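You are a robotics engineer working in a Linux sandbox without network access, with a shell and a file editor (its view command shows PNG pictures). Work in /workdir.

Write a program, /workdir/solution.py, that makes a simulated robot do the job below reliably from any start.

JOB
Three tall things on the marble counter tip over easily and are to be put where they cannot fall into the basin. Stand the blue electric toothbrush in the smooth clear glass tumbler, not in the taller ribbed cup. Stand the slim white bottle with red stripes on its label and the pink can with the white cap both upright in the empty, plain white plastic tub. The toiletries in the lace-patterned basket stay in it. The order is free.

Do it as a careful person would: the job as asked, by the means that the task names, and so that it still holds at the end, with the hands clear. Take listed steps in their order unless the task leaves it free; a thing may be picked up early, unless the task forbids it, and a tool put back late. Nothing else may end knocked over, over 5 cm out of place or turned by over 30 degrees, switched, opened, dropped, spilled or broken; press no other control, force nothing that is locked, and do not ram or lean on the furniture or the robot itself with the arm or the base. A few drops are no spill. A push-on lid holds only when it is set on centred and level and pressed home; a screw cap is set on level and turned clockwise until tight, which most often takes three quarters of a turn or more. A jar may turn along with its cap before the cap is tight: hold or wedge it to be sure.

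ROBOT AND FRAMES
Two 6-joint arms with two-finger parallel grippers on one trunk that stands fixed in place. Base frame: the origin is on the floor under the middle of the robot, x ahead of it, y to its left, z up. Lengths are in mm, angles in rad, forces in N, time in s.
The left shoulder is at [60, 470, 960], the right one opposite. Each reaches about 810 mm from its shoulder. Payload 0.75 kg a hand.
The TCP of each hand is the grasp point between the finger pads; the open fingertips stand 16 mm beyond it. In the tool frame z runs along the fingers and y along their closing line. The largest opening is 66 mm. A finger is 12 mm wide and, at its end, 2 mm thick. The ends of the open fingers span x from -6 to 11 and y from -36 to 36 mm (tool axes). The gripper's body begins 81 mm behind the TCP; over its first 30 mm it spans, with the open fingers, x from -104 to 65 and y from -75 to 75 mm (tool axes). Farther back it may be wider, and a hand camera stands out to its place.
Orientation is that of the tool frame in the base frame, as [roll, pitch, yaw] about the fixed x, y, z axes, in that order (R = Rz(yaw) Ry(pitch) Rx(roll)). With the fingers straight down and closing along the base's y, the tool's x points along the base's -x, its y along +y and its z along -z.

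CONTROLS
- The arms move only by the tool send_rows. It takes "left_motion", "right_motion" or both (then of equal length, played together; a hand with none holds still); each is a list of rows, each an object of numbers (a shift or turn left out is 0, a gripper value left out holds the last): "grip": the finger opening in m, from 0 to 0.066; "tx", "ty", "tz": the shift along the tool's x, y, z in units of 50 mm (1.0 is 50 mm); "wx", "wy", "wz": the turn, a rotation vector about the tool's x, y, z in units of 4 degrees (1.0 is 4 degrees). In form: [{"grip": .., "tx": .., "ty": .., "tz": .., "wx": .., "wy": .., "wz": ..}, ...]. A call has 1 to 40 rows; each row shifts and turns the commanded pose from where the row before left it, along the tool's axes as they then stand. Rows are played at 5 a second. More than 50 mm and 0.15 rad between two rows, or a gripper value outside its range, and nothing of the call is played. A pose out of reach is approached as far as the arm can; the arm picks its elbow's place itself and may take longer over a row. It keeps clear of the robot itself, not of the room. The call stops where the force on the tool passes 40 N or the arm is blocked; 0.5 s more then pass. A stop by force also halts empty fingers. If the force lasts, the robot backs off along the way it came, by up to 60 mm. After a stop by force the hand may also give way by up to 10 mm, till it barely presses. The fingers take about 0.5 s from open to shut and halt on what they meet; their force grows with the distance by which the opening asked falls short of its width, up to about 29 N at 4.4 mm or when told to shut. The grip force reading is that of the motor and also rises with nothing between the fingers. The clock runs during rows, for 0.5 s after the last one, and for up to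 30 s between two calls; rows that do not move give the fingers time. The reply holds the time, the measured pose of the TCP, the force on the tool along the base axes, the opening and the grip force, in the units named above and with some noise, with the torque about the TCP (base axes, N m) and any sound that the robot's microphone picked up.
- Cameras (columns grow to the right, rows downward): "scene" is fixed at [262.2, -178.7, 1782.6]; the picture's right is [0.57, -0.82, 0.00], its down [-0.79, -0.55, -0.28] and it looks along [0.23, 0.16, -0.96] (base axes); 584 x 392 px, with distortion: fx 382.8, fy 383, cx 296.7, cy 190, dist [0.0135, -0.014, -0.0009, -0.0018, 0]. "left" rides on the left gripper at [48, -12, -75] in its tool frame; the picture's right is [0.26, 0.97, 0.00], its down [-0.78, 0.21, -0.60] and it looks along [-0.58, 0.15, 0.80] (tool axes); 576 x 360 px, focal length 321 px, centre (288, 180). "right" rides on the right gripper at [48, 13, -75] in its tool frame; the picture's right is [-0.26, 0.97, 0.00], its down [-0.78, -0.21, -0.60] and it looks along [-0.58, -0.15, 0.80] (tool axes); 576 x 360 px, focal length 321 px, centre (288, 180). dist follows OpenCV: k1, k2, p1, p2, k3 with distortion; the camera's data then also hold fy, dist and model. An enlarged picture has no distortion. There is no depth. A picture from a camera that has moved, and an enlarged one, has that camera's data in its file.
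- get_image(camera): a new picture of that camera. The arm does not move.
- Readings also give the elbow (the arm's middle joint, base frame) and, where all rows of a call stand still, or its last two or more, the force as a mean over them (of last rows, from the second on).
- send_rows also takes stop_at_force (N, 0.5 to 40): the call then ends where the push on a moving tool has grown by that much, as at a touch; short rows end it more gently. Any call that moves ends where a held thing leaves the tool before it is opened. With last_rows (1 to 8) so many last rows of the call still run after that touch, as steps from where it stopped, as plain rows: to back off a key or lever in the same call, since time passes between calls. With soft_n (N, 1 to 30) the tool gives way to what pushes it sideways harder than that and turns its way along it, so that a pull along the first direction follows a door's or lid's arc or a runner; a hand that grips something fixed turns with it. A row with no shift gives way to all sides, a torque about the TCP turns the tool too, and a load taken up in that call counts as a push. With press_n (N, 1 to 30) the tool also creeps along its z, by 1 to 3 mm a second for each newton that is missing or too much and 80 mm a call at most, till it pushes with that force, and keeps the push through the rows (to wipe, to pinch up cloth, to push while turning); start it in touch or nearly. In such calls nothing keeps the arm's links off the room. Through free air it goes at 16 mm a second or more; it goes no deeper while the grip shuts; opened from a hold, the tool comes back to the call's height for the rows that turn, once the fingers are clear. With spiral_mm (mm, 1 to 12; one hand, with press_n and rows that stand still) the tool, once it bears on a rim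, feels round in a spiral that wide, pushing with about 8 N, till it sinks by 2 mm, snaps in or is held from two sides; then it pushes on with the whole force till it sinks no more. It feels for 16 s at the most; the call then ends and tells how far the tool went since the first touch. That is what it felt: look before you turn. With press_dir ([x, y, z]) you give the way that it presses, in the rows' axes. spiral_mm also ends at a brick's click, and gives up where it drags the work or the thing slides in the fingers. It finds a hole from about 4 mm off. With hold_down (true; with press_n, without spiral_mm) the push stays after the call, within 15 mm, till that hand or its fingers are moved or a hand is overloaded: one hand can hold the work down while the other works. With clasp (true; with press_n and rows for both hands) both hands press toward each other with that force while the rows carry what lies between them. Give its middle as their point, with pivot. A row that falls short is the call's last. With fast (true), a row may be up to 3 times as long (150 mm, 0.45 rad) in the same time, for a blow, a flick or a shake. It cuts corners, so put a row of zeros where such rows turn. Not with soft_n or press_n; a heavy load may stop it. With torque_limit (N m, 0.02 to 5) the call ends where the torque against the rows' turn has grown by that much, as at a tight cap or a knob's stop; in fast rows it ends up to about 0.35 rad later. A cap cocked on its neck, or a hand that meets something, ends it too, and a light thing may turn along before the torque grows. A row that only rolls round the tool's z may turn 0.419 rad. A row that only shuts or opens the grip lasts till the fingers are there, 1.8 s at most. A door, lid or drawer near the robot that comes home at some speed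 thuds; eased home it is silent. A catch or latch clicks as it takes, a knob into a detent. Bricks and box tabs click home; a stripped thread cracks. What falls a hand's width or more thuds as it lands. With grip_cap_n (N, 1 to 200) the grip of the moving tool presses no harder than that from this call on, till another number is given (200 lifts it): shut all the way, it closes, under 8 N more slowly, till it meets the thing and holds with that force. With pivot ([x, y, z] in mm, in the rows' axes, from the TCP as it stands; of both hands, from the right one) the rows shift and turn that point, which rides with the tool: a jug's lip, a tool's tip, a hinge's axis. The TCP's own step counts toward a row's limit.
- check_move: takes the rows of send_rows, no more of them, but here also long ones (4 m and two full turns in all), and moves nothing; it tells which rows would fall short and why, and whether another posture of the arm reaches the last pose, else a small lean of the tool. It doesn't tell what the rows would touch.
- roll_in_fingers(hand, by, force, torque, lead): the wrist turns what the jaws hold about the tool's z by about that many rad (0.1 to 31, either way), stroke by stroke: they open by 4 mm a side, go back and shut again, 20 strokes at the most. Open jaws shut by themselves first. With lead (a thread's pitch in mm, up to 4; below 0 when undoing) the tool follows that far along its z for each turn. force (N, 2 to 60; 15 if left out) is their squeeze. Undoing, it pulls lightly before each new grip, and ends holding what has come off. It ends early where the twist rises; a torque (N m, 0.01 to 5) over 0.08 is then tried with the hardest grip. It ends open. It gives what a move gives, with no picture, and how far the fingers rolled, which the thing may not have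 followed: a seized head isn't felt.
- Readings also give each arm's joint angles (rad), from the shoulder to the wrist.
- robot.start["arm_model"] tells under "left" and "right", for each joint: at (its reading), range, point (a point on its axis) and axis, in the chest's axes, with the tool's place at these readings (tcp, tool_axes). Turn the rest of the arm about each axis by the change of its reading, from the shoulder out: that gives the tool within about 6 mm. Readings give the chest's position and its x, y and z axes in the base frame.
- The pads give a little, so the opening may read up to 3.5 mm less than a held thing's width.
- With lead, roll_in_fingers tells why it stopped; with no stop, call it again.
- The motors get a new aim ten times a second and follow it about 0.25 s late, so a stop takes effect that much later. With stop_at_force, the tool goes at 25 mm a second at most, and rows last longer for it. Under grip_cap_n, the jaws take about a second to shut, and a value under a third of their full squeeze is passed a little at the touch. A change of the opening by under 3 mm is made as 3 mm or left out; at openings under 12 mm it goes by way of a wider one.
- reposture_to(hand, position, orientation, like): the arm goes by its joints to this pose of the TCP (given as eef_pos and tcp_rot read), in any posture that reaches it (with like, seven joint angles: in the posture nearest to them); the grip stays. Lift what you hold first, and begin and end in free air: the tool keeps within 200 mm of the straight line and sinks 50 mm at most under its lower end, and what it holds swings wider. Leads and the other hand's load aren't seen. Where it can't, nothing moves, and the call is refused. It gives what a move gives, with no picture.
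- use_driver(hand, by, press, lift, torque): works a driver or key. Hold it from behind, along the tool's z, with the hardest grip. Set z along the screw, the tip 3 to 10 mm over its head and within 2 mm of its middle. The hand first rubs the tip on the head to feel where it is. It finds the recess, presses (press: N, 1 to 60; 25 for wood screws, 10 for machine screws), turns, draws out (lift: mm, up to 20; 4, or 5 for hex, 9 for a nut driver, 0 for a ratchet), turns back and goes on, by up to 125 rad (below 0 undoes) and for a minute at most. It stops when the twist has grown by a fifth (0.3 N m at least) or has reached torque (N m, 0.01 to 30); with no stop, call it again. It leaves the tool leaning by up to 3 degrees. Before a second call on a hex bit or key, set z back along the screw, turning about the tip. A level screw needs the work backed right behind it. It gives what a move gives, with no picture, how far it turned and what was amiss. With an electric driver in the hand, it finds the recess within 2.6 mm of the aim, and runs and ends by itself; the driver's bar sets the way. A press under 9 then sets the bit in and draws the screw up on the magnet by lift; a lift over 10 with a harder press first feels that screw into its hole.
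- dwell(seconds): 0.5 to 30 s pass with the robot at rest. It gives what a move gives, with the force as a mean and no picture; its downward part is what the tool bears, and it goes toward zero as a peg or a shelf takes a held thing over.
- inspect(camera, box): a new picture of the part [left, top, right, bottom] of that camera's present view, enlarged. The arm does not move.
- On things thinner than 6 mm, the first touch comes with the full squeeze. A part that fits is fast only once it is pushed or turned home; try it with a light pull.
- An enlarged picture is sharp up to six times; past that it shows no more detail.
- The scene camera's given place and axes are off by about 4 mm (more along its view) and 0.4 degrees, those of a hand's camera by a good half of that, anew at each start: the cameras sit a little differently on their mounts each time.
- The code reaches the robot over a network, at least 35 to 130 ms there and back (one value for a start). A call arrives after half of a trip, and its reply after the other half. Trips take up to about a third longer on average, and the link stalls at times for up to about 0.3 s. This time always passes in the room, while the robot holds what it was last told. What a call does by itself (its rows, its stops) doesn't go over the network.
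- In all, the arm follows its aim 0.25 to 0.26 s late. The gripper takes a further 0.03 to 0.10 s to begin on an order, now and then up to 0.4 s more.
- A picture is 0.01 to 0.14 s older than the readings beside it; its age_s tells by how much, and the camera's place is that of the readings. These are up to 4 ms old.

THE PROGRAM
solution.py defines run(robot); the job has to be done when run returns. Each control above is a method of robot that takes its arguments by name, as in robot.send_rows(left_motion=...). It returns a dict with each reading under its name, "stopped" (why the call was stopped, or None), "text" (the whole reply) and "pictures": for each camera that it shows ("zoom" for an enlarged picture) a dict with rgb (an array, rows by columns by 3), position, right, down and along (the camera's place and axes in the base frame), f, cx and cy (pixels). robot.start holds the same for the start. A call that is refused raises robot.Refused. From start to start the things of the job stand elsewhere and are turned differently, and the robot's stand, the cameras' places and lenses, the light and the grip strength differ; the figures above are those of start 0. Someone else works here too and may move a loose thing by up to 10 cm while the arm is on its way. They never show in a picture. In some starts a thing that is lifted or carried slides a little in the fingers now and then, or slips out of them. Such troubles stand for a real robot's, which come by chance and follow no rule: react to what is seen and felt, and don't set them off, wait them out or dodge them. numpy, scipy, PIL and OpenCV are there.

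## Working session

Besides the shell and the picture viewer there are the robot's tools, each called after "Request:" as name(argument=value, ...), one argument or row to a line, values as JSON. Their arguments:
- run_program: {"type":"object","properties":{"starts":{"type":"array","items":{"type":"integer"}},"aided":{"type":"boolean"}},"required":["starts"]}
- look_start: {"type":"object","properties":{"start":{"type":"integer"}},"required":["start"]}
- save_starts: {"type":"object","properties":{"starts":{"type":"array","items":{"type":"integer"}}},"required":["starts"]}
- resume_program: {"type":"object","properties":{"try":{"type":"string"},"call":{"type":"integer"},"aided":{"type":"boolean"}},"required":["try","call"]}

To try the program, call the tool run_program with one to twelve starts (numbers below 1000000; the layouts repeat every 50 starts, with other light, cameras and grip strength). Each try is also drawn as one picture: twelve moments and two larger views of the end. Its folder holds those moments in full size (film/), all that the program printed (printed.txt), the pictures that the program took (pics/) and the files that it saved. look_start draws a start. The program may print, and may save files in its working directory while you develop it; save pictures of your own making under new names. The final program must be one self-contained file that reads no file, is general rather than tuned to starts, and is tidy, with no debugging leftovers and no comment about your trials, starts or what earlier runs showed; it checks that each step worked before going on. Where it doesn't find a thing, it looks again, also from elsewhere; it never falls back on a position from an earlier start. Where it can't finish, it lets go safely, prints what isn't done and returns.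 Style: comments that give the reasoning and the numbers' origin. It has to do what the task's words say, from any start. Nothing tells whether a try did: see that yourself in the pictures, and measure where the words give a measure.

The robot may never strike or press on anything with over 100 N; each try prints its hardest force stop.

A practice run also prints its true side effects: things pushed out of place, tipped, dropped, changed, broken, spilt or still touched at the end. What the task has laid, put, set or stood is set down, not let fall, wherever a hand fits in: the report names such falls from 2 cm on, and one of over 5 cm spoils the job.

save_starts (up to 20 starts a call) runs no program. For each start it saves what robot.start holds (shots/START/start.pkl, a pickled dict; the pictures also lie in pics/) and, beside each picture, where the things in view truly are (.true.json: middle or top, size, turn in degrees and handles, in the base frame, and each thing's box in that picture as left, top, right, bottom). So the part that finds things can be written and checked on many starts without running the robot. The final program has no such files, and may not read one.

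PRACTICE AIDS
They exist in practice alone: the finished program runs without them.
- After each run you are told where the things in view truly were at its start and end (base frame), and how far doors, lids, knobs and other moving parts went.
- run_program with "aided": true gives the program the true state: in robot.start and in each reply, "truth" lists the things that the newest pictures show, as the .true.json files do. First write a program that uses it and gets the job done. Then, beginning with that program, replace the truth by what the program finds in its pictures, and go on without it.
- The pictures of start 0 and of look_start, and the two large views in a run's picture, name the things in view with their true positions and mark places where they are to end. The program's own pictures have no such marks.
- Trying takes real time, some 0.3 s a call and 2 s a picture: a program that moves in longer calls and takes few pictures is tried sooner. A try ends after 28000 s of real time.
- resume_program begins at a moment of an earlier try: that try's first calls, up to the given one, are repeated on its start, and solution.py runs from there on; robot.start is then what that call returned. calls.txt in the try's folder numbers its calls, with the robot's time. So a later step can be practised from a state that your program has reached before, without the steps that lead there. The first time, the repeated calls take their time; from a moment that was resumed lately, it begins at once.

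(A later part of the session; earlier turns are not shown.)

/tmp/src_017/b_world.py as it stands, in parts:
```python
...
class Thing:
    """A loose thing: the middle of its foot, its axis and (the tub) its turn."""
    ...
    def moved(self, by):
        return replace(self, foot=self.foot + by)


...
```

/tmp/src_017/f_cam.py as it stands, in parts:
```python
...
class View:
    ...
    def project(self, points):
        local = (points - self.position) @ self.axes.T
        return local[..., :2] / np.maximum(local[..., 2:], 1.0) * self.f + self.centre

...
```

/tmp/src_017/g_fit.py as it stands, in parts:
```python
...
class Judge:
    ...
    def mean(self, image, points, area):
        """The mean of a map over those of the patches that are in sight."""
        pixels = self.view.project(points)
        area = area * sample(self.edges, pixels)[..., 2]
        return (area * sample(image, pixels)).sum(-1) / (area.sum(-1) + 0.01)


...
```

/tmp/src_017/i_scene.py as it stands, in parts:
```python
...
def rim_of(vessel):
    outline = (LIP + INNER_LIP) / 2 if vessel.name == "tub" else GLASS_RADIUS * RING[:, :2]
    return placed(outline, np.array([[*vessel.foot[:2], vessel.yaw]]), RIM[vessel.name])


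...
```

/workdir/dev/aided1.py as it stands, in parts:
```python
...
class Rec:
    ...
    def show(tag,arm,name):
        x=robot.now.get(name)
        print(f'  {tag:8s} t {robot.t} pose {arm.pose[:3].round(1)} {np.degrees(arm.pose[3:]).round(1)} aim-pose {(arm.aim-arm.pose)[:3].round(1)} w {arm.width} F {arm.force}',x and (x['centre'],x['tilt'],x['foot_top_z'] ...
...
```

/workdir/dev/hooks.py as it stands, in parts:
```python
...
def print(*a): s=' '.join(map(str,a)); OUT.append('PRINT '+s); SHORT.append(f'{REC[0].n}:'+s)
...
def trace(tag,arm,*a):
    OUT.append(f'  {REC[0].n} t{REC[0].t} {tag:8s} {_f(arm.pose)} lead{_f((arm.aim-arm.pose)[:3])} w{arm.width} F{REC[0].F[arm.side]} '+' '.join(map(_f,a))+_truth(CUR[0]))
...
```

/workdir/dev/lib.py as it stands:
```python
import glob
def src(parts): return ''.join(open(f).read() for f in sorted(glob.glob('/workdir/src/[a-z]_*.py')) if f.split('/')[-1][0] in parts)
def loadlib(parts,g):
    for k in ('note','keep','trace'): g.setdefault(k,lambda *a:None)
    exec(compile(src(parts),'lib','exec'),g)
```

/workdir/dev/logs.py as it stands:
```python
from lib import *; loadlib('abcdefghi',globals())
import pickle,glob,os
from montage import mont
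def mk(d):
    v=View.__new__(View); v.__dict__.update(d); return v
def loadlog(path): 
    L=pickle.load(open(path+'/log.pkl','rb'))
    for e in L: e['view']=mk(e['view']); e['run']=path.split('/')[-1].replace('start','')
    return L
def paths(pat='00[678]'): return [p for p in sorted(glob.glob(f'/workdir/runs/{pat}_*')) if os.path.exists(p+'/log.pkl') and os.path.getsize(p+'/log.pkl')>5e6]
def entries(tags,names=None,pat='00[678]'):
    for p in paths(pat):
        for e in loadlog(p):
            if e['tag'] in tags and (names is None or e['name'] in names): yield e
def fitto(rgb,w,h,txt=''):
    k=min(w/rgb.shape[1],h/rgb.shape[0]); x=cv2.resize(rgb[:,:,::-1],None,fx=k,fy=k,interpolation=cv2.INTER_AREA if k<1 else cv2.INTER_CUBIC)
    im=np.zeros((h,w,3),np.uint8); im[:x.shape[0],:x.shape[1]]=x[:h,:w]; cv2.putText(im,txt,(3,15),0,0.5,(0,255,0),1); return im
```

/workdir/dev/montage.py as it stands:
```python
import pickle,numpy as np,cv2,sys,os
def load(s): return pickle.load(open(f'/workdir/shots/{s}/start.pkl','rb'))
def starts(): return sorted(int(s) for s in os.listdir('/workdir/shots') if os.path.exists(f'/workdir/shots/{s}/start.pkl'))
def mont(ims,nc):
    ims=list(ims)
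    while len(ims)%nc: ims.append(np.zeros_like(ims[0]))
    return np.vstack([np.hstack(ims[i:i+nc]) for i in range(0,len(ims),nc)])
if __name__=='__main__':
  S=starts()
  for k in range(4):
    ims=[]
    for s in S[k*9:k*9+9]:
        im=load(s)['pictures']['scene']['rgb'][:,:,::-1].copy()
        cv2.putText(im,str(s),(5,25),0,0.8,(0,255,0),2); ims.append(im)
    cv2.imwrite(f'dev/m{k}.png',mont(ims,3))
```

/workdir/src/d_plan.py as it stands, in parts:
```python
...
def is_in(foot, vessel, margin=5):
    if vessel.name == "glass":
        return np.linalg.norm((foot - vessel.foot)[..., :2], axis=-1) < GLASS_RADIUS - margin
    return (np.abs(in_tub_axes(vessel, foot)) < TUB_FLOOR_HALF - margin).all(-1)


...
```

```bash
cd /workdir/runs && grep -n '^tub\|^JOB\| open \| lower' 018_start108/trace.txt | cut -c1-210 | head -70; for r in 018_*; do echo $r $(grep '^bottle\|^can\|^brush' $r/trace.txt | tail -3 | sed 's/@.*T\[[^]]*\]//; s/z\[.*//' | tr '\n' ' '); done
```

```text
2:tub 0.81 tub@[507.8  12.5 895. ] ax[0. 0.] yaw65
9:JOB can right 0.52 [ 688.6  -88.8 1035.    45.    24.     0. ] [ 542.3   11.7 1039.    30.    24.     0. ] 140 can@[542.3  11.7 899. ] ax[0. 0.] T[692.0, -87.0, 985.0] tilt 0 z[895.0, 1075.0]
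12:tub 0.95 tub@[507.7  12.4 895. ] ax[0. 0.] yaw65 False T[510.0, 14.0, 934.0] tilt 0 z[895.0, 973.0]
38:tub 0.83 tub@[507.5  12.2 895. ] ax[0. 0.] yaw65 False T[510.0, 14.0, 934.0] tilt 0 z[895.0, 973.0]
42:tub 0.36 tub@[507.2  11.9 895. ] ax[0. 0.] yaw65 True T[510.0, 14.0, 934.0] tilt 0 z[895.0, 973.0]
46:tub 0.30 tub@[529.6  20.2 895. ] ax[0. 0.] yaw156 True T[510.0, 14.0, 934.0] tilt 0 z[895.0, 973.0]
47:  37 t70.4 lower    [ 545.9   11.7 1118.5   29.2   24.2   -3.7] lead[-2.3 -3.6 20.3] w44.5 F[9.2, 11.3, 5.1] [ 4.  -0.5 75.6 -0.8  0.3 -0.3] 0.00 T[559.0, 2.0, 1064.0] tilt 3 z[973.0, 1155.0]
48:  38 t71.8 lower    [ 542.3   12.2 1115.5   30.4   22.3   -4.4] lead[-1.5 -3.7  7.3] w44.5 F[13.5, 17.5, 11.8] [ 0.4 -0.  72.6  0.4 -1.6 -1. ] 13.00 T[557.0, 2.0, 1062.0] tilt 4 z[970.0, 1153.0]
49:  39 t73.1 lower    [ 540.8   10.3 1096.8   30.    23.2   -3.2] lead[ 0.  -1.8 10. ] w44.4 F[2.0, 4.0, 5.8] [-1.1 -1.9 53.9 -0.  -0.7  0.2] 0.00 T[557.0, 0.0, 1044.0] tilt 7 z[952.0, 1137.0]
50:  40 t74.5 lower    [ 540.7   10.9 1081.6   30.2   23.5   -3.2] lead[ 0.9 -1.1  9.2] w44.4 F[2.0, 3.0, 5.9] [-1.2 -1.3 38.7  0.2 -0.4  0.3] 0.00 T[557.0, 1.0, 1029.0] tilt 7 z[937.0, 1122.0]
51:  41 t75.9 lower    [ 542.7   11.6 1065.    29.7   23.8   -3.3] lead[-0.2 -0.8 10.3] w44.4 F[2.4, 4.8, 5.3] [ 0.8 -0.6 22.1 -0.3 -0.1  0.1] 0.00 T[559.0, 1.0, 1013.0] tilt 7 z[920.0, 1106.0]
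52:  42 t77.1 lower    [ 542.5   11.1 1057.3   29.7   24.1   -3.4] lead[-0.6  0.1  9.2] w44.4 F[2.1, 3.6, 5.2] [ 0.6 -1.1 14.4 -0.3  0.1 -0. ] 0.00 T[559.0, 0.0, 1006.0] tilt 7 z[913.0, 1099.0]
53:  43 t78.2 lower    [ 542.7   11.4 1051.1   29.7   24.2   -3.5] lead[-1.1  0.6  9.6] w44.4 F[2.1, 3.1, 4.7] [ 0.8 -0.8  8.2 -0.3  0.2 -0.1] 0.00 T[559.0, 0.0, 1000.0] tilt 7 z[907.0, 1093.0]
54:  44 t79.4 lower    [ 541.7   12.9 1045.7   30.4   23.7   -3.6] lead[-0.7 -0.3 10. ] w44.4 F[2.6, 4.8, 4.5] [-0.2  0.7  2.8  0.4 -0.2 -0.2] 0.00 T[559.0, 2.0, 995.0] tilt 7 z[902.0, 1088.0]
55:  45 t80.6 lower    [ 541.4   12.7 1041.8   30.4   23.7   -3.6] lead[-0.4 -0.1  8.9] w44.4 F[-0.7, -0.1, 4.2] [-0.5  0.5 -1.1  0.4 -0.2 -0.2] 0.00 T[559.0, 1.0, 991.0] tilt 7 z[898.0, 1084.0]
56:  46 t81.9 lower    [ 541.8   13.2 1041.3   30.6   23.    -3.6] lead[-0.8 -0.6  4.4] w44.4 F[6.0, 9.6, 8.8] [-0.1  1.  -1.6  0.6 -0.9 -0.2] 4.50 T[560.0, 2.0, 991.0] tilt 7 z[898.0, 1084.0]
57:  47 t83.0 lower    [ 542.2   13.6 1041.1   30.7   22.5   -3.6] lead[-1.2 -1.  -0.4] w44.4 F[7.2, 10.6, 8.4] [ 0.3  1.4 -1.8  0.7 -1.4 -0.2] 9.30 T[560.0, 2.0, 991.0] tilt 7 z[898.0, 1084.0]
58:  48 t84.2 lower    [ 542.4   13.8 1040.6   30.8   22.    -3.5] lead[-1.4 -1.2 -4.9] w44.4 F[6.1, 9.7, 10.7] [ 0.5  1.6 -2.3  0.8 -2.  -0.1] 13.80 T[560.0, 2.0, 991.0] tilt 7 z[898.0, 1084.0]
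59:  50 t87.8 open     [ 541.    12.6 1039.1   30.7   23.7   -3.3] lead[ 0.  -0.  10.4] w66.0 F[-1.8, -1.6, 3.9]  T[568.0, 1.0, 989.0] tilt 0 z[899.0, 1079.0]
64:tub 0.86 tub@[522.1   6.  895. ] ax[0. 0.] yaw64 False
71:JOB brush right 0.05 [ 431.2 -191.8 1055.     0.    30.     0. ] [ 546.7 -199.9 1067.    -7.5   30.     0. ] 160 brush@[ 543.7 -199.5  907. ] ax[0. 0.] T[432.0, -193.0, 1002.0] tilt 0 z[895.0, 1110.0]
74:tub 0.92 tub@[522.2   5.9 895. ] ax[0. 0.] yaw64 False T[525.0, 7.0, 934.0] tilt 0 z[895.0, 973.0]
101:  80 t144.5 lower    [ 541.1 -191.5 1158.9   -7.6   29.8   -0.7] lead[ 0.1 -2.5  3.9] w9.8 F[-1.0, -1.4, 2.6] [ 2.  -1.3 90.5 -0.1 -0.2  0.2] 0.00 T[546.0, -201.0, 1101.0] tilt 1 z[993.0, 1209.0]
102:  81 t145.9 lower    [ 540.7 -190.5 1137.3   -7.4   30.5   -0.9] lead[-0.9 -2.6  9.5] w9.8 F[6.1, 6.5, 5.4] [ 1.6 -0.3 68.9  0.1  0.5 -0. ] 0.00 T[544.0, -201.0, 1080.0] tilt 1 z[972.0, 1188.0]
103:  82 t147.3 lower    [ 539.8 -190.1 1120.9   -7.4   30.5   -1. ] lead[-1.1 -2.8  9.9] w9.8 F[5.6, 6.1, 5.3] [ 0.7  0.1 52.5  0.1  0.5 -0.1] 0.00 T[544.0, -200.0, 1064.0] tilt 1 z[956.0, 1172.0]
104:  83 t148.7 lower    [ 538.8 -190.7 1104.6   -7.7   29.9   -1.3] lead[-0.6 -2.2 10.2] w9.8 F[6.0, 7.6, 5.3] [-0.3 -0.5 36.2 -0.2 -0.1 -0.4] 0.00 T[544.0, -202.0, 1048.0] tilt 0 z[940.0, 1156.0]
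105:  84 t150.0 lower    [ 538.2 -190.4 1091.3   -7.5   29.7   -0.8] lead[ 0.3 -2.2  9. ] w9.8 F[4.9, 5.9, 4.0] [-0.9 -0.2 22.9 -0.  -0.3  0.1] 0.00 T[544.0, -202.0, 1035.0] tilt 1 z[928.0, 1143.0]
106:  85 t151.4 lower    [ 538.1 -190.8 1084.7   -7.5   29.6   -0.6] lead[ 1.  -1.7  6.4] w9.8 F[3.0, 4.4, 4.0] [-1.  -0.6 16.3  0.  -0.4  0.3] 0.00 T[544.0, -202.0, 1029.0] tilt 1 z[921.0, 1137.0]
107:  86 t152.6 lower    [ 537.5 -191.  1081.    -7.6   29.8   -0.3] lead[ 2.3 -1.   3.6] w9.8 F[0.8, 3.0, 5.7] [-1.6 -0.8 12.6 -0.1 -0.2  0.6] 0.00 T[543.0, -202.0, 1025.0] tilt 1 z[917.0, 1133.0]
108:  87 t153.8 lower    [ 538.9 -189.5 1073.2   -7.3   30.3   -1. ] lead[ 2.  -2.   6.3] w9.8 F[-4.8, -4.5, -0.3] [-0.2  0.7  4.8  0.2  0.3 -0.1] 0.00 T[544.0, -201.0, 1018.0] tilt 1 z[910.0, 1125.0]
109:  88 t154.9 lower    [ 539.  -190.2 1071.3   -7.6   30.2   -0.9] lead[ 1.9 -1.3  3.2] w9.8 F[0.7, 2.7, 5.8] [-0.1  0.   2.9 -0.1  0.2  0. ] 0.00 T[544.0, -201.0, 1016.0] tilt 1 z[908.0, 1124.0]
110:  89 t156.1 lower    [ 540.3 -189.9 1069.9   -7.3   29.5   -0.8] lead[ 0.6 -1.6 -0.4] w9.8 F[4.5, 6.8, 9.6] [ 1.2  0.3  1.5  0.2 -0.5  0.1] 3.60 T[545.0, -201.0, 1015.0] tilt 1 z[907.0, 1122.0]
111:  90 t157.3 lower    [ 540.8 -189.9 1069.8   -7.2   29.    -0.7] lead[ 0.1 -1.6 -5.3] w9.8 F[3.0, 5.1, 10.3] [ 1.7  0.3  1.4  0.3 -1.   0.1] 8.50 T[546.0, -201.0, 1015.0] tilt 1 z[907.0, 1122.0]
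112:  91 t158.5 lower    [ 541.8 -189.4 1069.3   -7.1   28.2   -0.6] lead[-0.9 -2.1 -9.8] w9.8 F[8.1, 10.5, 16.5] [ 2.7  0.8  0.9  0.4 -1.8  0.3] 13.00 T[547.0, -201.0, 1015.0] tilt 1 z[907.0, 1123.0]
113:  93 t161.5 open     [ 539.2 -190.1 1067.8   -7.1   30.1   -1. ] lead[ 1.7 -1.4  4.7] w65.8 F[-1.6, 0.1, 1.5]  T[544.0, -200.0, 1014.0] tilt 0 z[907.0, 1122.0]
118:tub 0.92 tub@[522.2   5.9 895. ] ax[0. 0.] yaw64 False
125:JOB bottle left 0.04 [ 601.9  232.2 1022.    30.    24.     0. ] [ 496.3    9.9 1026.    -7.5   24.     0. ] 127 bottle@[496.3   9.9 899. ] ax[0. 0.] T[604.0, 235.0, 966.0] tilt 0 z[895.0, 1037.0]
128:tub 0.93 tub@[522.2   6.  895. ] ax[0. 0.] yaw64 False T[525.0, 7.0, 934.0] tilt 0 z[895.0, 973.0]
153:tub 0.90 tub@[522.2   6.1 895. ] ax[0. 0.] yaw64 False T[525.0, 7.0, 934.0] tilt 0 z[895.0, 973.0]
157:tub 0.75 tub@[522.2   6.3 895. ] ax[0. 0.] yaw64 False T[525.0, 7.0, 934.0] tilt 0 z[895.0, 973.0]
158:  125 t212.8 lower    [ 500.8   18.1 1126.2   -8.    23.3    0.3] lead[ 2.6 -0.7 -1.3] w25.2 F[-11.0, 18.7, -8.2] [ -2.1  -0.4 102.4  -0.5  -0.6  -0.6] 0.00 T[497.0, 9.0, 1076.0] tilt 2 z[1004.0, 1147.0]
159:  126 t214.2 lower    [ 503.4   18.  1115.    -7.4   23.6    0.2] lead[ 1.4 -0.4 -6.1] w25.2 F[1.2, -2.0, 3.7] [ 0.5 -0.5 91.2  0.1 -0.4 -0.8] 0.00 T[500.0, 9.0, 1064.0] tilt 1 z[992.0, 1136.0]
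160:  127 t215.6 lower    [ 503.2   18.5 1095.4   -7.6   24.1    0.9] lead[ 1.3 -0.5 -2.5] w25.2 F[-4.2, 6.8, 0.2] [ 0.3 -0.  71.6 -0.1  0.1 -0.1] 0.00 T[499.0, 10.0, 1044.0] tilt 1 z[973.0, 1115.0]
161:  128 t217.0 lower    [ 503.2   20.2 1083.    -7.1   23.9    0.9] lead[ 1.  -2.2 -6.1] w25.2 F[0.6, -2.0, 5.9] [ 0.3  1.7 59.2  0.4 -0.1 -0. ] 0.00 T[499.0, 11.0, 1031.0] tilt 1 z[960.0, 1102.0]
162:  129 t218.4 lower    [ 504.2   18.7 1067.1   -7.1   23.9    0.9] lead[-0.2 -1.9 -6.2] w25.2 F[0.9, -2.3, 4.9] [ 1.3  0.2 43.3  0.4 -0.1 -0.1] 0.00 T[499.0, 10.0, 1015.0] tilt 1 z[944.0, 1087.0]
163:  130 t219.7 lower    [ 502.6   18.9 1050.4   -7.6   23.9    0.9] lead[ 0.4 -2.2 -5.5] w25.2 F[-0.2, -2.3, 5.0] [-0.3  0.4 26.6 -0.1 -0.1 -0. ] 0.00 T[497.0, 10.0, 998.0] tilt 0 z[927.0, 1069.0]
164:  131 t221.1 lower    [ 503.3   18.  1039.7   -7.8   23.9    1. ] lead[-0.1 -1.6 -5.4] w25.2 F[0.1, -2.3, 4.1] [ 0.4 -0.5 15.9 -0.3 -0.   0. ] 0.00 T[498.0, 9.0, 987.0] tilt 0 z[916.0, 1058.0]
165:  132 t222.3 lower    [ 502.9   18.6 1034.    -7.7   23.8    0.9] lead[ 0.  -1.8 -6.1] w25.1 F[-0.3, -2.6, 3.8] [ 0.   0.1 10.2 -0.2 -0.1 -0. ] 0.00 T[498.0, 9.0, 981.0] tilt 0 z[910.0, 1052.0]
166:  133 t223.5 lower    [ 503.5   18.  1028.7   -7.6   24.1    0.8] lead[-0.6 -1.3 -5.8] w25.1 F[-1.2, 3.3, 3.4] [ 0.6 -0.5  4.9 -0.1  0.1 -0.1] 0.00 T[497.0, 8.0, 976.0] tilt 0 z[905.0, 1047.0]
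167:  134 t224.7 lower    [ 503.7   18.4 1024.6   -7.3   23.9    0.8] lead[-0.8 -1.7 -6.7] w25.1 F[1.4, -1.7, 3.7] [ 0.8 -0.1  0.8  0.2 -0.  -0.1] 0.00 T[498.0, 9.0, 971.0] tilt 0 z[900.0, 1043.0]
168:  135 t225.8 lower    [ 504.    18.4 1023.3   -7.2   23.5    0.8] lead[ -1.1  -1.7 -10.4] w25.1 F[2.4, -3.1, 6.5] [ 1.1 -0.1 -0.5  0.3 -0.5 -0.1] 3.70 T[498.0, 9.0, 970.0] tilt 0 z[899.0, 1041.0]
169:  136 t227.0 lower    [ 504.2   18.1 1023.3   -7.3   23.     0.9] lead[ -1.3  -1.4 -15.4] w25.1 F[0.8, -2.9, 8.1] [ 1.3 -0.4 -0.5  0.2 -0.9 -0. ] 8.70 T[498.0, 9.0, 970.0] tilt 0 z[899.0, 1041.0]
170:  137 t228.2 lower    [ 504.6   17.9 1023.3   -7.3   22.4    0.9] lead[ -1.7  -1.2 -20.4] w25.1 F[1.9, -5.5, 10.5] [ 1.7 -0.6 -0.5  0.2 -1.6 -0.1] 13.70 T[499.0, 9.0, 970.0] tilt 0 z[899.0, 1041.0]
171:  139 t232.4 open     [ 504.1   17.3 1022.8   -7.4   23.3    0.8] lead[-1.2 -0.6 -6.2] w56.9 F[0.3, 0.5, 0.1]  T[498.0, 8.0, 970.0] tilt 0 z[899.0, 1041.0]
176:tub 0.92 tub@[522.3   5.9 895. ] ax[0. 0.] yaw64 False
018_start100 brush 0.97 brush tilt 0 can 0.71 can tilt 0 bottle 0.47 bottle tilt 0
018_start101 can 0.95 can tilt 0 brush 0.63 brush tilt 0 bottle 0.47 bottle tilt 0
018_start102 brush 0.96 brush tilt 0 can 0.99 can tilt 0 bottle 0.51 bottle tilt 0
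018_start103 can 0.89 can tilt 0 brush 0.66 brush tilt 0 bottle 0.56 bottle tilt 0
018_start104 brush 0.73 brush tilt 0 can 0.79 can tilt 0 bottle 0.49 bottle tilt 0
018_start105 brush 0.90 brush tilt 0 can 1.01 can tilt 0 bottle 0.62 bottle tilt 0
018_start106 brush 0.95 brush tilt 0 can 0.95 can tilt 0 bottle 0.55 bottle tilt 0
018_start107 brush 0.86 brush tilt 0 can 0.70 can tilt 0 bottle 0.45 bottle tilt 0
018_start108 brush 0.72 brush tilt 0 can 0.87 can tilt 0 bottle 0.46 bottle tilt 0
018_start109 brush 0.98 brush tilt 0 can 0.91 can tilt 0 bottle 0.49 bottle tilt 0
018_start110 brush 0.87 brush tilt 0 bottle 0.51 bottle tilt 0 can 0.68 can tilt 0
018_start111 brush 0.64 brush tilt 0 can 0.70 can tilt 0 bottle 0.49 bottle tilt 0
```

```bash
cd /workdir/dev && cat > tput.py <<'EOF'
import re,glob,numpy as np,pickle
np.set_printoptions(suppress=True,precision=1,linewidth=200)
def arr(s): return np.array([float(x) for x in s.replace(',',' ').split()])
R=[]
for p in sorted(glob.glob('/workdir/runs/01[1-8]_*/trace.txt')):
    job=None; ves={}; first=False
    for l in open(p):
        m=re.match(r'(tub|glass) \S+ \w+@\[([^]]*)\].* T\[([^]]*)\]',l)
        if m and 'False' in l: ves[m[1]]=(arr(m[2]),arr(m[3]))
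        m=re.match(r'JOB (\w+) (\w+) \S+ \[([^]]*)\] \[([^]]*)\] (\d+) \w+@\[([^]]*)\].* T\[([^]]*)\]',l)
        if m: job=dict(run=p.split('/')[-2].replace('start',''),name=m[1],side=m[2],take=arr(m[3]),put=arr(m[4]),goal=arr(m[6]),T0=arr(m[7]),low=[],ves0=dict(ves)); R.append(job)
        m=re.match(r' +\d+ t\S+ (lower|shut|open) +\[([^]]*)\] lead\[([^]]*)\] w(\S+) F\[([^]]*)\].* T\[([^]]*)\] tilt (\d+)',l)
        if m and job:
            d=dict(pose=arr(m[2]),lead=arr(m[3]),F=arr(m[5]),T=arr(m[6]),tilt=int(m[7]))
            if m[1]=='lower': job['low'].append(d); job['ves']=dict(ves)
            else: job.setdefault(m[1],d)
out=[]
for j in R:
    if j['goal'][2]<896 or len(j['low'])<5 or 'open' not in j: continue
    v='glass' if j['name']=='brush' else 'tub'
    if v not in j['ves'] or v not in j['ves0'] or np.linalg.norm(j['ves'][v][1]-j['ves0'][v][1])>3: continue
    est,true=j['ves'][v]; want=(j['goal']-est+true)[:2]
    j['e0']=j['low'][0]['T'][:2]-want; j['e1']=j['open']['T'][:2]-want; j['tilt']=max(d['tilt'] for d in j['low']); j['tilt0']=j['low'][0]['tilt']; out.append(j)
pickle.dump(out,open('/tmp/put.pkl','wb'))
for n in ('brush','bottle','can'):
    A=[j for j in out if j['name']==n]
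    print(n,len(A),'hover',np.quantile([np.linalg.norm(j['e0']) for j in A],[.5,.8,.9,.95,1]),'final',np.quantile([np.linalg.norm(j['e1']) for j in A],[.5,.8,.9,.95,1]),'tilt',np.quantile([j['tilt'] for j in A],[.5,.8,.9,.95,1]))
    for j in sorted(A,key=lambda j:-np.linalg.norm(j['e1']))[:9]: print('  ',j['run'],j['side'],j['take'][[0,1,3,4]],j['put'][[0,1,3]],'err',(j['shut']['pose']-j['take'])[:3],'e0',j['e0'],'e1',j['e1'],j['tilt0'],j['tilt'])
EOF
python tput.py
```

```text
brush 43 hover [  4.2   8.3  10.9  94.9 130.3] final [  3.2   5.    8.3  93.7 130. ] tilt [2.  2.  2.8 3.  3. ]
   014_14 right [ 383.9 -121.1   82.5   30. ] [ 507.5 -156.2   75. ] err [ -8.8   3.6 -15.2] e0 [-125.3   35.8] e1 [-125.3   34.8] 2 3
   013_29 right [ 428.6 -187.2   67.5   30. ] [ 552.4 -188.6   60. ] err [-0.3  0.4 -1. ] e0 [-121.9   -1.2] e1 [-123.9    1.8] 1 1
   018_107 right [ 479.2 -148.8    7.5   30. ] [ 590.4 -149.     7.5] err [  5.  -30.2  -8.4] e0 [-104.1   -1. ] e1 [-103.1   -1. ] 2 2
   018_105 right [ 494.  -205.7    0.    30. ] [ 586.3 -179.1    0. ] err [-7.3 11.2  3.3] e0 [-1.9  2.8] e1 [-8.9  0.8] 2 2
   013_58 right [ 433.  -185.7    0.    30. ] [ 547.2 -192.3   -7.5] err [-5.1  6.9  2. ] e0 [-3.8  0.6] e1 [-8.8 -1.4] 2 3
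   015_8 right [ 431.7 -196.5    0.    30. ] [ 547.5 -202.1   -7.5] err [-11.7  20.2   1.2] e0 [-3.1  4. ] e1 [-4.1  4. ] 2 2
   018_106 right [452.7 -85.   75.   30. ] [ 561.7 -120.3   60. ] err [ 0.3 -7.3 -0.4] e0 [-2.5  0.1] e1 [-5.5 -0.9] 1 2
   015_13 right [454.3 -85.6   7.5  30. ] [ 544.3 -154.7    0. ] err [ 8.  12.2  7.7] e0 [-2.5  0. ] e1 [-3.5 -4. ] 1 1
   016_71 right [ 435.8 -150.7   75.    30. ] [ 570.5 -183.2   60. ] err [ -9.   17.6 -10. ] e0 [-4.3 -3.6] e1 [-4.3 -2.6] 1 1
bottle 42 hover [  7.    9.4  13.3  64.6 249.5] final [  5.9   9.9  23.6  64.2 246.8] tilt [ 2.   3.   3.9  4.  94. ]
   013_58 left [602.6 242.5  30.   30. ] [489.4  21.7  -7.5] err [ 5.6  1.  -1. ] e0 [115.9 221. ] e1 [113.9 219. ] 0 1
   015_8 left [604.8 237.   30.   30. ] [543.2  13.1 -22.5] err [ 3.4  6.5 -1.8] e0 [ 62.5 222.2] e1 [ 59.5 222.2] 1 1
   014_7 left [564.6 118.4 -38.7  66. ] [555.  158.8  90. ] err [-10.4  -1.3  -5.9] e0 [ 4.4 66.3] e1 [14.4 64.3] 94 94
   017_69 right [511.7  69.6  52.5  36. ] [468.2  48.2  45. ] err [-14.4 -32.4  18.7] e0 [-19.3 -22.8] e1 [-25.3 -20.8] 4 4
   017_65 right [390.1 -67.7  82.5  30. ] [496.    6.9  75. ] err [ 3.2  0.4 -1.2] e0 [-1.2 -1.7] e1 [ -7.2 -23.7] 0 12
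   013_53 left [598.5 156.6   7.5  42. ] [479.8   2.1 -60. ] err [ 4.3 -6.   8.3] e0 [-7.8 -3.2] e1 [-12.8  -0.2] 3 3
   017_65 left [593.1 214.3  22.5  30. ] [528.7  29.6 -15. ] err [ 0.7 -8.  10.4] e0 [ -6.4 -10.6] e1 [-8.4 -8.6] 3 3
   018_110 left [540.5 132.   22.5  12. ] [ 464.9 -120.1  -37.5] err [-2.2  4.8 -4.3] e0 [5.5 7.4] e1 [7.5 8.4] 2 2
   016_65 left [593.3 214.4  22.5  30. ] [528.7  29.6 -15. ] err [-0.5 -8.4 11. ] e0 [ -6.5 -11.7] e1 [-7.5 -6.7] 3 3
can 85 hover [  4.5  10.3 157.2 282.4 540.7] final [  9.6 265.5 279.5 299.6 546.4] tilt [ 2.  3.  4.  5. 11.]
   017_68 right [ 701.4 -151.3   60.    18. ] [459.5 -97.5  60. ] err [ 5.5  6.5 -5.3] e0 [ 529.8 -107.9] e1 [ 535.8 -106.9] 3 3
   017_68 right [ 697.  -150.3   60.    18. ] [459.5 -97.5  60. ] err [ 3.8  5.3 -5.6] e0 [ 528.9 -106.3] e1 [ 529.9 -107.3] 2 2
   017_68 right [ 655.6 -144.3   -7.5   12. ] [459.5 -97.5   7.5] err [ 6.7  1.5 -1.1] e0 [ 485.8 -101.7] e1 [ 487.8 -101.7] 2 2
   017_68 right [ 699.8 -150.6    0.    24. ] [459.5 -97.5   7.5] err [ 8.8  1.4 -3.2] e0 [ 486.8 -100.8] e1 [ 485.8 -100.8] 3 3
   016_61 right [ 673.5 -267.6   52.5   36. ] [456.9 -63.1  75. ] err [ 5.1  5.1 -4.2] e0 [0.2 0.4] e1 [ 217.2 -206.6] 0 1
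   016_61 right [ 686.5 -248.3   60.    30. ] [456.9 -62.9  82.5] err [ 4.3  5.5 -2.5] e0 [-0.8 -1.3] e1 [ 217.2 -205.3] 2 3
   017_68 right [ 657.9 -144.7    0.    30. ] [522.  -89.9   7.5] err [ 9.6 -0.9 -2.1] e0 [290.3 -51.4] e1 [293.3 -51.4] 3 3
   016_61 right [ 703.9 -202.8   52.5   30. ] [456.7 -63.3  60. ] err [ 2.4  6.  -3.6] e0 [-1.8 -2.6] e1 [ 251.2 -139.6] 4 4
   016_61 right [ 686. -249.   60.   24.] [ 438.3 -123.4   82.5] err [ 4.4  5.2 -1.5] e0 [-2.3  2.1] e1 [ 249.7 -125.9] 0 1
```

```bash
cd /workdir/dev && cat > tput2.py <<'EOF'
import numpy as np,pickle
np.set_printoptions(suppress=True,precision=1,linewidth=200)
out=pickle.load(open('/tmp/put.pkl','rb'))
out=[j for j in out if np.linalg.norm(j['e1'])<35 and j['run'] not in('016_61','017_61','017_68','017_71')]
for n in ('brush','bottle','can'):
    A=[j for j in out if j['name']==n]
    q=[.5,.8,.9,.95,1]
    print(n,len(A),'hover',np.quantile([np.linalg.norm(j['e0']) for j in A],q),'final',np.quantile([np.linalg.norm(j['e1']) for j in A],q),'tilt',np.quantile([j['tilt'] for j in A],q),'mean',np.mean([j['e1'] for j in A],0))
    if n!='brush':
      for j in sorted(A,key=lambda j:-np.linalg.norm(j['e1']))[:12]: print('  ',j['run'],j['side'],j['take'][[0,1,3,4]],j['put'][[0,1,3]],'err',(j['shut']['pose']-j['take'])[:3],'e0',j['e0'],'e1',j['e1'],j['tilt0'],j['tilt'])
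EOF
python tput2.py; grep -c . /workdir/runs/011_start19/trace.txt; grep -m2 '^JOB' /workdir/runs/011_start19/trace.txt; sed -n 9,47p /workdir/runs/018_start108/trace.txt | grep -v '^found\|^glass\|^brush\|^bottle' | cut -c1-220
```

```text
brush 36 hover [ 3.7  6.9  9.4 10.7 12.1] final [3.2 4.8 5.4 6.5 8.9] tilt [1.5 2.  2.  3.  3. ] mean [-1.6 -0.7]
bottle 39 hover [ 6.9  8.5 10.7 12.5 29.9] final [ 5.7  8.2 11.4 14.  32.8] tilt [ 2.   3.   3.2  4.  12. ] mean [-3.  -1.2]
   017_69 right [511.7  69.6  52.5  36. ] [468.2  48.2  45. ] err [-14.4 -32.4  18.7] e0 [-19.3 -22.8] e1 [-25.3 -20.8] 4 4
   017_65 right [390.1 -67.7  82.5  30. ] [496.    6.9  75. ] err [ 3.2  0.4 -1.2] e0 [-1.2 -1.7] e1 [ -7.2 -23.7] 0 12
   013_53 left [598.5 156.6   7.5  42. ] [479.8   2.1 -60. ] err [ 4.3 -6.   8.3] e0 [-7.8 -3.2] e1 [-12.8  -0.2] 3 3
   017_65 left [593.1 214.3  22.5  30. ] [528.7  29.6 -15. ] err [ 0.7 -8.  10.4] e0 [ -6.4 -10.6] e1 [-8.4 -8.6] 3 3
   018_110 left [540.5 132.   22.5  12. ] [ 464.9 -120.1  -37.5] err [-2.2  4.8 -4.3] e0 [5.5 7.4] e1 [7.5 8.4] 2 2
   016_65 left [593.3 214.4  22.5  30. ] [528.7  29.6 -15. ] err [-0.5 -8.4 11. ] e0 [ -6.5 -11.7] e1 [-7.5 -6.7] 3 3
   017_63 left [483.4  71.8 -67.5  48. ] [471.3  79.1 -60. ] err [9.5 1.5 1.9] e0 [ 9.3 -5.2] e1 [ 9.3 -1.2] 1 1
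   016_63 left [494.6  68.3 -67.5  48. ] [471.3  78.9 -60. ] err [10.6 -0.2  2.5] e0 [-3.7  7. ] e1 [-3.7  8. ] 3 3
   013_58 left [604.4 242.2  30.   24. ] [489.4  21.7  -7.5] err [ 4.8  0.5 -1.4] e0 [-7.8 -2.8] e1 [-6.8 -3.8] 2 2
   015_11 left [584.8 138.9   7.5  30. ] [491.4 -61.7 -52.5] err [-7.  -3.5 -1. ] e0 [-0.2  6.3] e1 [-2.2  7.3] 1 2
   015_8 left [604.2 237.2  22.5  18. ] [484.9  17.9 -15. ] err [5.8 6.3 0.1] e0 [-7.3 -3.3] e1 [-5.3 -5.3] 4 4
   018_104 left [634.3 195.9  22.5  18. ] [485.  -41.8 -30. ] err [-12.6  -8.6  -3.1] e0 [0.1 8.4] e1 [1.1 7.4] 1 1
can 47 hover [ 3.3  7.   9.5 10.3 10.4] final [ 4.   7.7  9.5 13.2 33.3] tilt [ 2.   3.   3.4  5.  11. ] mean [1.9 0.4]
   016_71 right [683.  -79.   37.5  24. ] [502.3   5.3  15. ] err [-7.8 26.9  2.6] e0 [10.1  2.4] e1 [33.1 -3.6] 3 11
   015_9 right [687.  -96.2  45.   24. ] [492.1 -63.5  75. ] err [10.2 17.4 -9.6] e0 [3.6 8.6] e1 [11.6 12.6] 4 4
   015_8 right [690.6 -96.   45.   24. ] [543.2  13.2  30. ] err [-6.5 -1.3 -0.6] e0 [ 7.1 -6.7] e1 [11.1 -7.7] 1 1
   013_56 right [681.5 -73.   37.5  24. ] [440.  28.  15.] err [ 0.8 22.  -3.2] e0 [9.2 4.9] e1 [12.2  1.9] 3 3
   013_59 right [ 707.  -103.8   45.    18. ] [506.3 -71.3  82.5] err [-8.1 30.  -8. ] e0 [-5.3  4.9] e1 [6.7 6.9] 5 5
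   015_21 right [679.3 -76.3   0.    6. ] [486.5 -56.1   7.5] err [-11.5  31.2   6.9] e0 [ 0.7 -2.7] e1 [ 3.7 -8.7] 3 3
   017_70 right [672.2 -71.7  52.5  24. ] [479.1  60.2  37.5] err [-4.4  4.8 -7.4] e0 [-6.8  7.5] e1 [-5.8  6.5] 1 1
   016_70 right [680.8 -68.8  45.   24. ] [479.5  60.2  37.5] err [-3.9  3.  -8.8] e0 [-4.7  9.2] e1 [-4.7  7.2] 1 1
   015_4 right [ 693.8 -189.8   60.    18. ] [ 432.  -103.6   67.5] err [ 6.4 -2.8 -2.5] e0 [-0.8  2.8] e1 [-1.8  7.8] 2 2
   014_14 right [ 656.3 -268.6   37.5   30. ] [509.2 -48.9  90. ] err [-1.  10.9 -9.9] e0 [-7.5  4.8] e1 [-0.5  7.8] 5 5
   016_66 right [ 342.1 -130.2   22.5   36. ] [444.9  -6.5  22.5] err [13.5 -1.3  1.3] e0 [ 0.5 -1.1] e1 [-1.5 -7.1] 2 2
   015_6 right [678.8 -56.7  30.   24. ] [427.6  40.1  15. ] err [ 7.2  4.7 -5.2] e0 [-2.3  1. ] e1 [-5.3 -4. ] 1 2
259
JOB can left 0.36 [ 610.1  -21.1 1035. ] [-30.  18.] [ 512.6   90.2 1039. ] -7.50 T[613.0, -17.0, 985.0] tilt 0 z[895.0, 1075.0]
JOB brush right 0.11 [ 398.3  -96.8 1055. ] [15. 30.] [ 498.2 -105.1 1067. ] 7.50 T[399.0, -92.0, 1002.0] tilt 0 z[895.0, 1110.0]
JOB can right 0.52 [ 688.6  -88.8 1035.    45.    24.     0. ] [ 542.3   11.7 1039.    30.    24.     0. ] 140 can@[542.3  11.7 899. ] ax[0. 0.] T[692.0, -87.0, 985.0] tilt 0 z[895.0, 1075.0]
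way 39.49 [208.6  39.5] T[692.0, -87.0, 985.0] tilt 0 z[895.0, 1075.0]
tub 0.95 tub@[507.7  12.4 895. ] ax[0. 0.] yaw65 False T[510.0, 14.0, 934.0] tilt 0 z[895.0, 973.0]
can 1.06 can@[688.5 -89.  895. ] ax[0. 0.] T[692.0, -87.0, 985.0] tilt 0 z[895.0, 1075.0]
sight 0.48 can@[694.7 -98.4 897.9] ax[-1.5  3. ] [ 2.4 -2.3  2.7] T[692.0, -87.0, 985.0] tilt 0 z[895.0, 1075.0]
  14 t31.9 approach [ 636.8 -140.6 1044.8   45.3   25.1   -0.8] lead[-0.1 -0.1  5.8] w66.0 F[3.1, 0.5, 6.4] [54.2 49.5 -7.2 -0.3 -1.1 -2.4] T[692.0, -87.0, 985.0] tilt 0 z[895.0, 1075.0]
sight 0.47 can@[694.3 -96.8 898.6] ax[-1.8  2.8] [-1.   1.   0.7] T[692.0, -87.0, 985.0] tilt 0 z[895.0, 1075.0]
  16 t41.9 approach [ 660.6 -122.2 1044.3   44.8   24.2   -3.3] lead[0.6 2.7 7.9] w66.0 F[-22.6, -9.3, -3.6] [29.4 32.1 -5.9  0.3 -0.3  0.1] T[692.0, -87.0, 985.0] tilt 0 z[895.0, 1075.0]
sight 0.43 can@[698.2 -91.8 900.1] ax[-3.9  1.3] [-1.4  1.3  1.3] T[692.0, -87.0, 985.0] tilt 0 z[895.0, 1075.0]
  18 t44.2 approach [ 678.6  -99.9 1040.2   45.1   24.1   -3.3] lead[0.7 1.8 9.4] w66.0 F[-25.5, -11.6, -2.4] [10.1 11.1 -0.5 -0.2 -0.1 -0.4] T[692.0, -87.0, 985.0] tilt 0 z[895.0, 1075.0]
sight 0.43 can@[697.  -90.4 900.4] ax[-3.7  0.8] [-0.6  0.4  0.3] T[692.0, -87.0, 985.0] tilt 0 z[895.0, 1075.0]
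  20 t46.2 approach [ 688.8  -88.8 1039.    44.9   23.9   -3.4] lead[ 0.5  1.8 10.1] w66.0 F[-28.9, -13.4, -4.9] [-0.8  0.4  1.1 -0.   0.   0.2] T[692.0, -87.0, 985.0] tilt 0 z[895.0, 1075.0]
  21 t49.3 shut     [ 688.9  -87.2 1038.7   45.    23.9   -3.6] lead[ 0.4  0.2 10.4] w44.5 F[-21.5, -9.8, -0.4]  T[693.0, -88.0, 985.0] tilt 1 z[895.0, 1076.0]
  22 t51.1 rise     [ 685.3  -89.1 1039.3   45.2   25.8   -3.5] lead[-4.4 -2.2 39.8] w44.5 F[-1.0, -1.0, -4.9]  T[690.0, -90.0, 986.0] tilt 2 z[895.0, 1076.0]
  23 t52.9 rise     [ 682.6  -90.5 1055.6   44.8   25.4   -2.7] lead[-6.5 -3.3 52.9] w44.5 F[2.9, 0.4, -10.1]  T[687.0, -91.0, 1001.0] tilt 2 z[910.0, 1093.0]
  24 t54.4 rise     [ 679.6  -90.  1076.    45.    23.2   -3.4] lead[-5.5 -4.8 45.6] w44.5 F[25.5, 11.1, -0.7]  T[686.0, -89.0, 1022.0] tilt 4 z[930.0, 1114.0]
hold 0.31 -1.51 [ 1.  -1.1 -1.8] 44.50 T[686.0, -89.0, 1022.0] tilt 4 z[930.0, 1114.0]
way 26.07 [26.1 26.6] T[686.0, -89.0, 1022.0] tilt 4 z[930.0, 1114.0]
  26 t57.3 carried  [ 625.3 -112.8 1165.    39.7   22.5   -4.3] lead[-10.4  -7.8  37.4] w44.5 F[21.4, 11.1, 2.4] 20 3 [-5.3 -3.3 -7.9  0.1  0.7  1. ] T[634.0, -114.0, 1110.0] tilt 4 z[1018.0, 1201.0]
hold 0.33 -1.49 [ 0.9 -1.  -1.8] 44.50 T[633.0, -114.0, 1109.0] tilt 4 z[1018.0, 1201.0]
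way 26.60 [74.8 26.6] T[633.0, -114.0, 1109.0] tilt 4 z[1018.0, 1201.0]
  28 t59.8 carried  [ 574.2  -85.2 1189.7   40.2   22.9   -4.3] lead[-9.2 -9.2 34.9] w44.5 F[23.7, 14.7, 7.1] 32 0 [ 0.3 -1.3 -3.1  0.1  0.1  0.2] T[584.0, -88.0, 1134.0] tilt 4 z[1043.0, 1226.0]
hold 0.30 0.17 [ 0.8 -1.3 -1.5] 44.50 T[584.0, -88.0, 1134.0] tilt 4 z[1043.0, 1226.0]
tub 0.83 tub@[507.5  12.2 895. ] ax[0. 0.] yaw65 False T[510.0, 14.0, 934.0] tilt 0 z[895.0, 973.0]
way 26.53 [72.8 26.5] T[583.0, -89.0, 1134.0] tilt 4 z[1043.0, 1225.0]
  31 t64.9 carried  [ 531.2    8.3 1158.2   30.3   21.9   -4. ] lead[ 2.2 -5.3 15.6] w44.5 F[-15.2, -19.7, -10.0] 119 0 [ 10.7   3.9 -19.1  -0.3   2.    0.5] T[546.0, 0.0, 1104.0] tilt 5 z[1012.0, 1196.0]
hold 0.28 0.59 [ 0.5 -1.5 -1. ] 44.50 T[546.0, 0.0, 1104.0] tilt 5 z[1012.0, 1196.0]
tub 0.36 tub@[507.2  11.9 895. ] ax[0. 0.] yaw65 True T[510.0, 14.0, 934.0] tilt 0 z[895.0, 973.0]
way 26.51 [45.1 26.5] T[546.0, -1.0, 1104.0] tilt 5 z[1012.0, 1196.0]
  34 t67.9 carried  [ 543.2   11.5 1138.7   30.    24.    -3.6] lead[ 1.3 -4.  16.1] w44.5 F[-16.6, -22.7, -11.7] 119 0 [-1.3  0.7  0.8  0.  -0.1  0.1] T[556.0, 3.0, 1084.0] tilt 3 z[993.0, 1175.0]
hold 0.29 0.02 [ 1.1 -0.9 -2.1] 44.50 T[556.0, 3.0, 1084.0] tilt 3 z[993.0, 1175.0]
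tub 0.30 tub@[529.6  20.2 895. ] ax[0. 0.] yaw156 True T[510.0, 14.0, 934.0] tilt 0 z[895.0, 973.0]
  37 t70.4 lower    [ 545.9   11.7 1118.5   29.2   24.2   -3.7] lead[-2.3 -3.6 20.3] w44.5 F[9.2, 11.3, 5.1] [ 4.  -0.5 75.6 -0.8  0.3 -0.3] 0.00 T[559.0, 2.0, 1064.0] tilt 3 z[973.0, 1155.0]
```

```bash
cd /workdir/dev && cat > thov.py <<'EOF'
from logs import *
H=[]
for p in paths('01[1-8]'):
    if p.split('/')[-1] in ('016_start61','017_start61','017_start68','017_start71'): continue
    L=loadlog(p)
    for i,e in enumerate(L):
        if e['tag']=='held' and e['name'] in('can','bottle') and 'tub' in e['things']:
            nxt=[x for x in L[i+1:] if x['tag']!='hover_scene'][:1]
            tub=Thing(*e['things']['tub']); T=e['truth'][e['name']]; c=np.array(T['centre'])
            if nxt and nxt[0]['tag']=='sight' and is_in(c,tub,-15) and T['foot_top_z'][0]>975 and e['name'] in e['now']:
                H.append({**e,'view':{k:e['view'].__dict__[k] for k in ('rgb','position','axes','f','centre','size')}})
pickle.dump(H,open('/tmp/hover.pkl','wb')); print(len(H))
ims=[]
for e in H[::max(1,len(H)//20)][:20]:
    v=mk(e['view']); tub=Thing(*e['things']['tub']).moved(e['error']); im=v.rgb.copy()
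    cv2.polylines(im,v.project(rim_of(tub)).astype(np.int32),True,(0,255,0),1)
    ims.append(fitto(im,448,280,e['run']+e['name']))
cv2.imwrite('/tmp/show.png',mont(ims,4))
EOF
time python thov.py
```

```text
109
real	0m5.357s
user	0m1.262s
sys	0m2.574s
```

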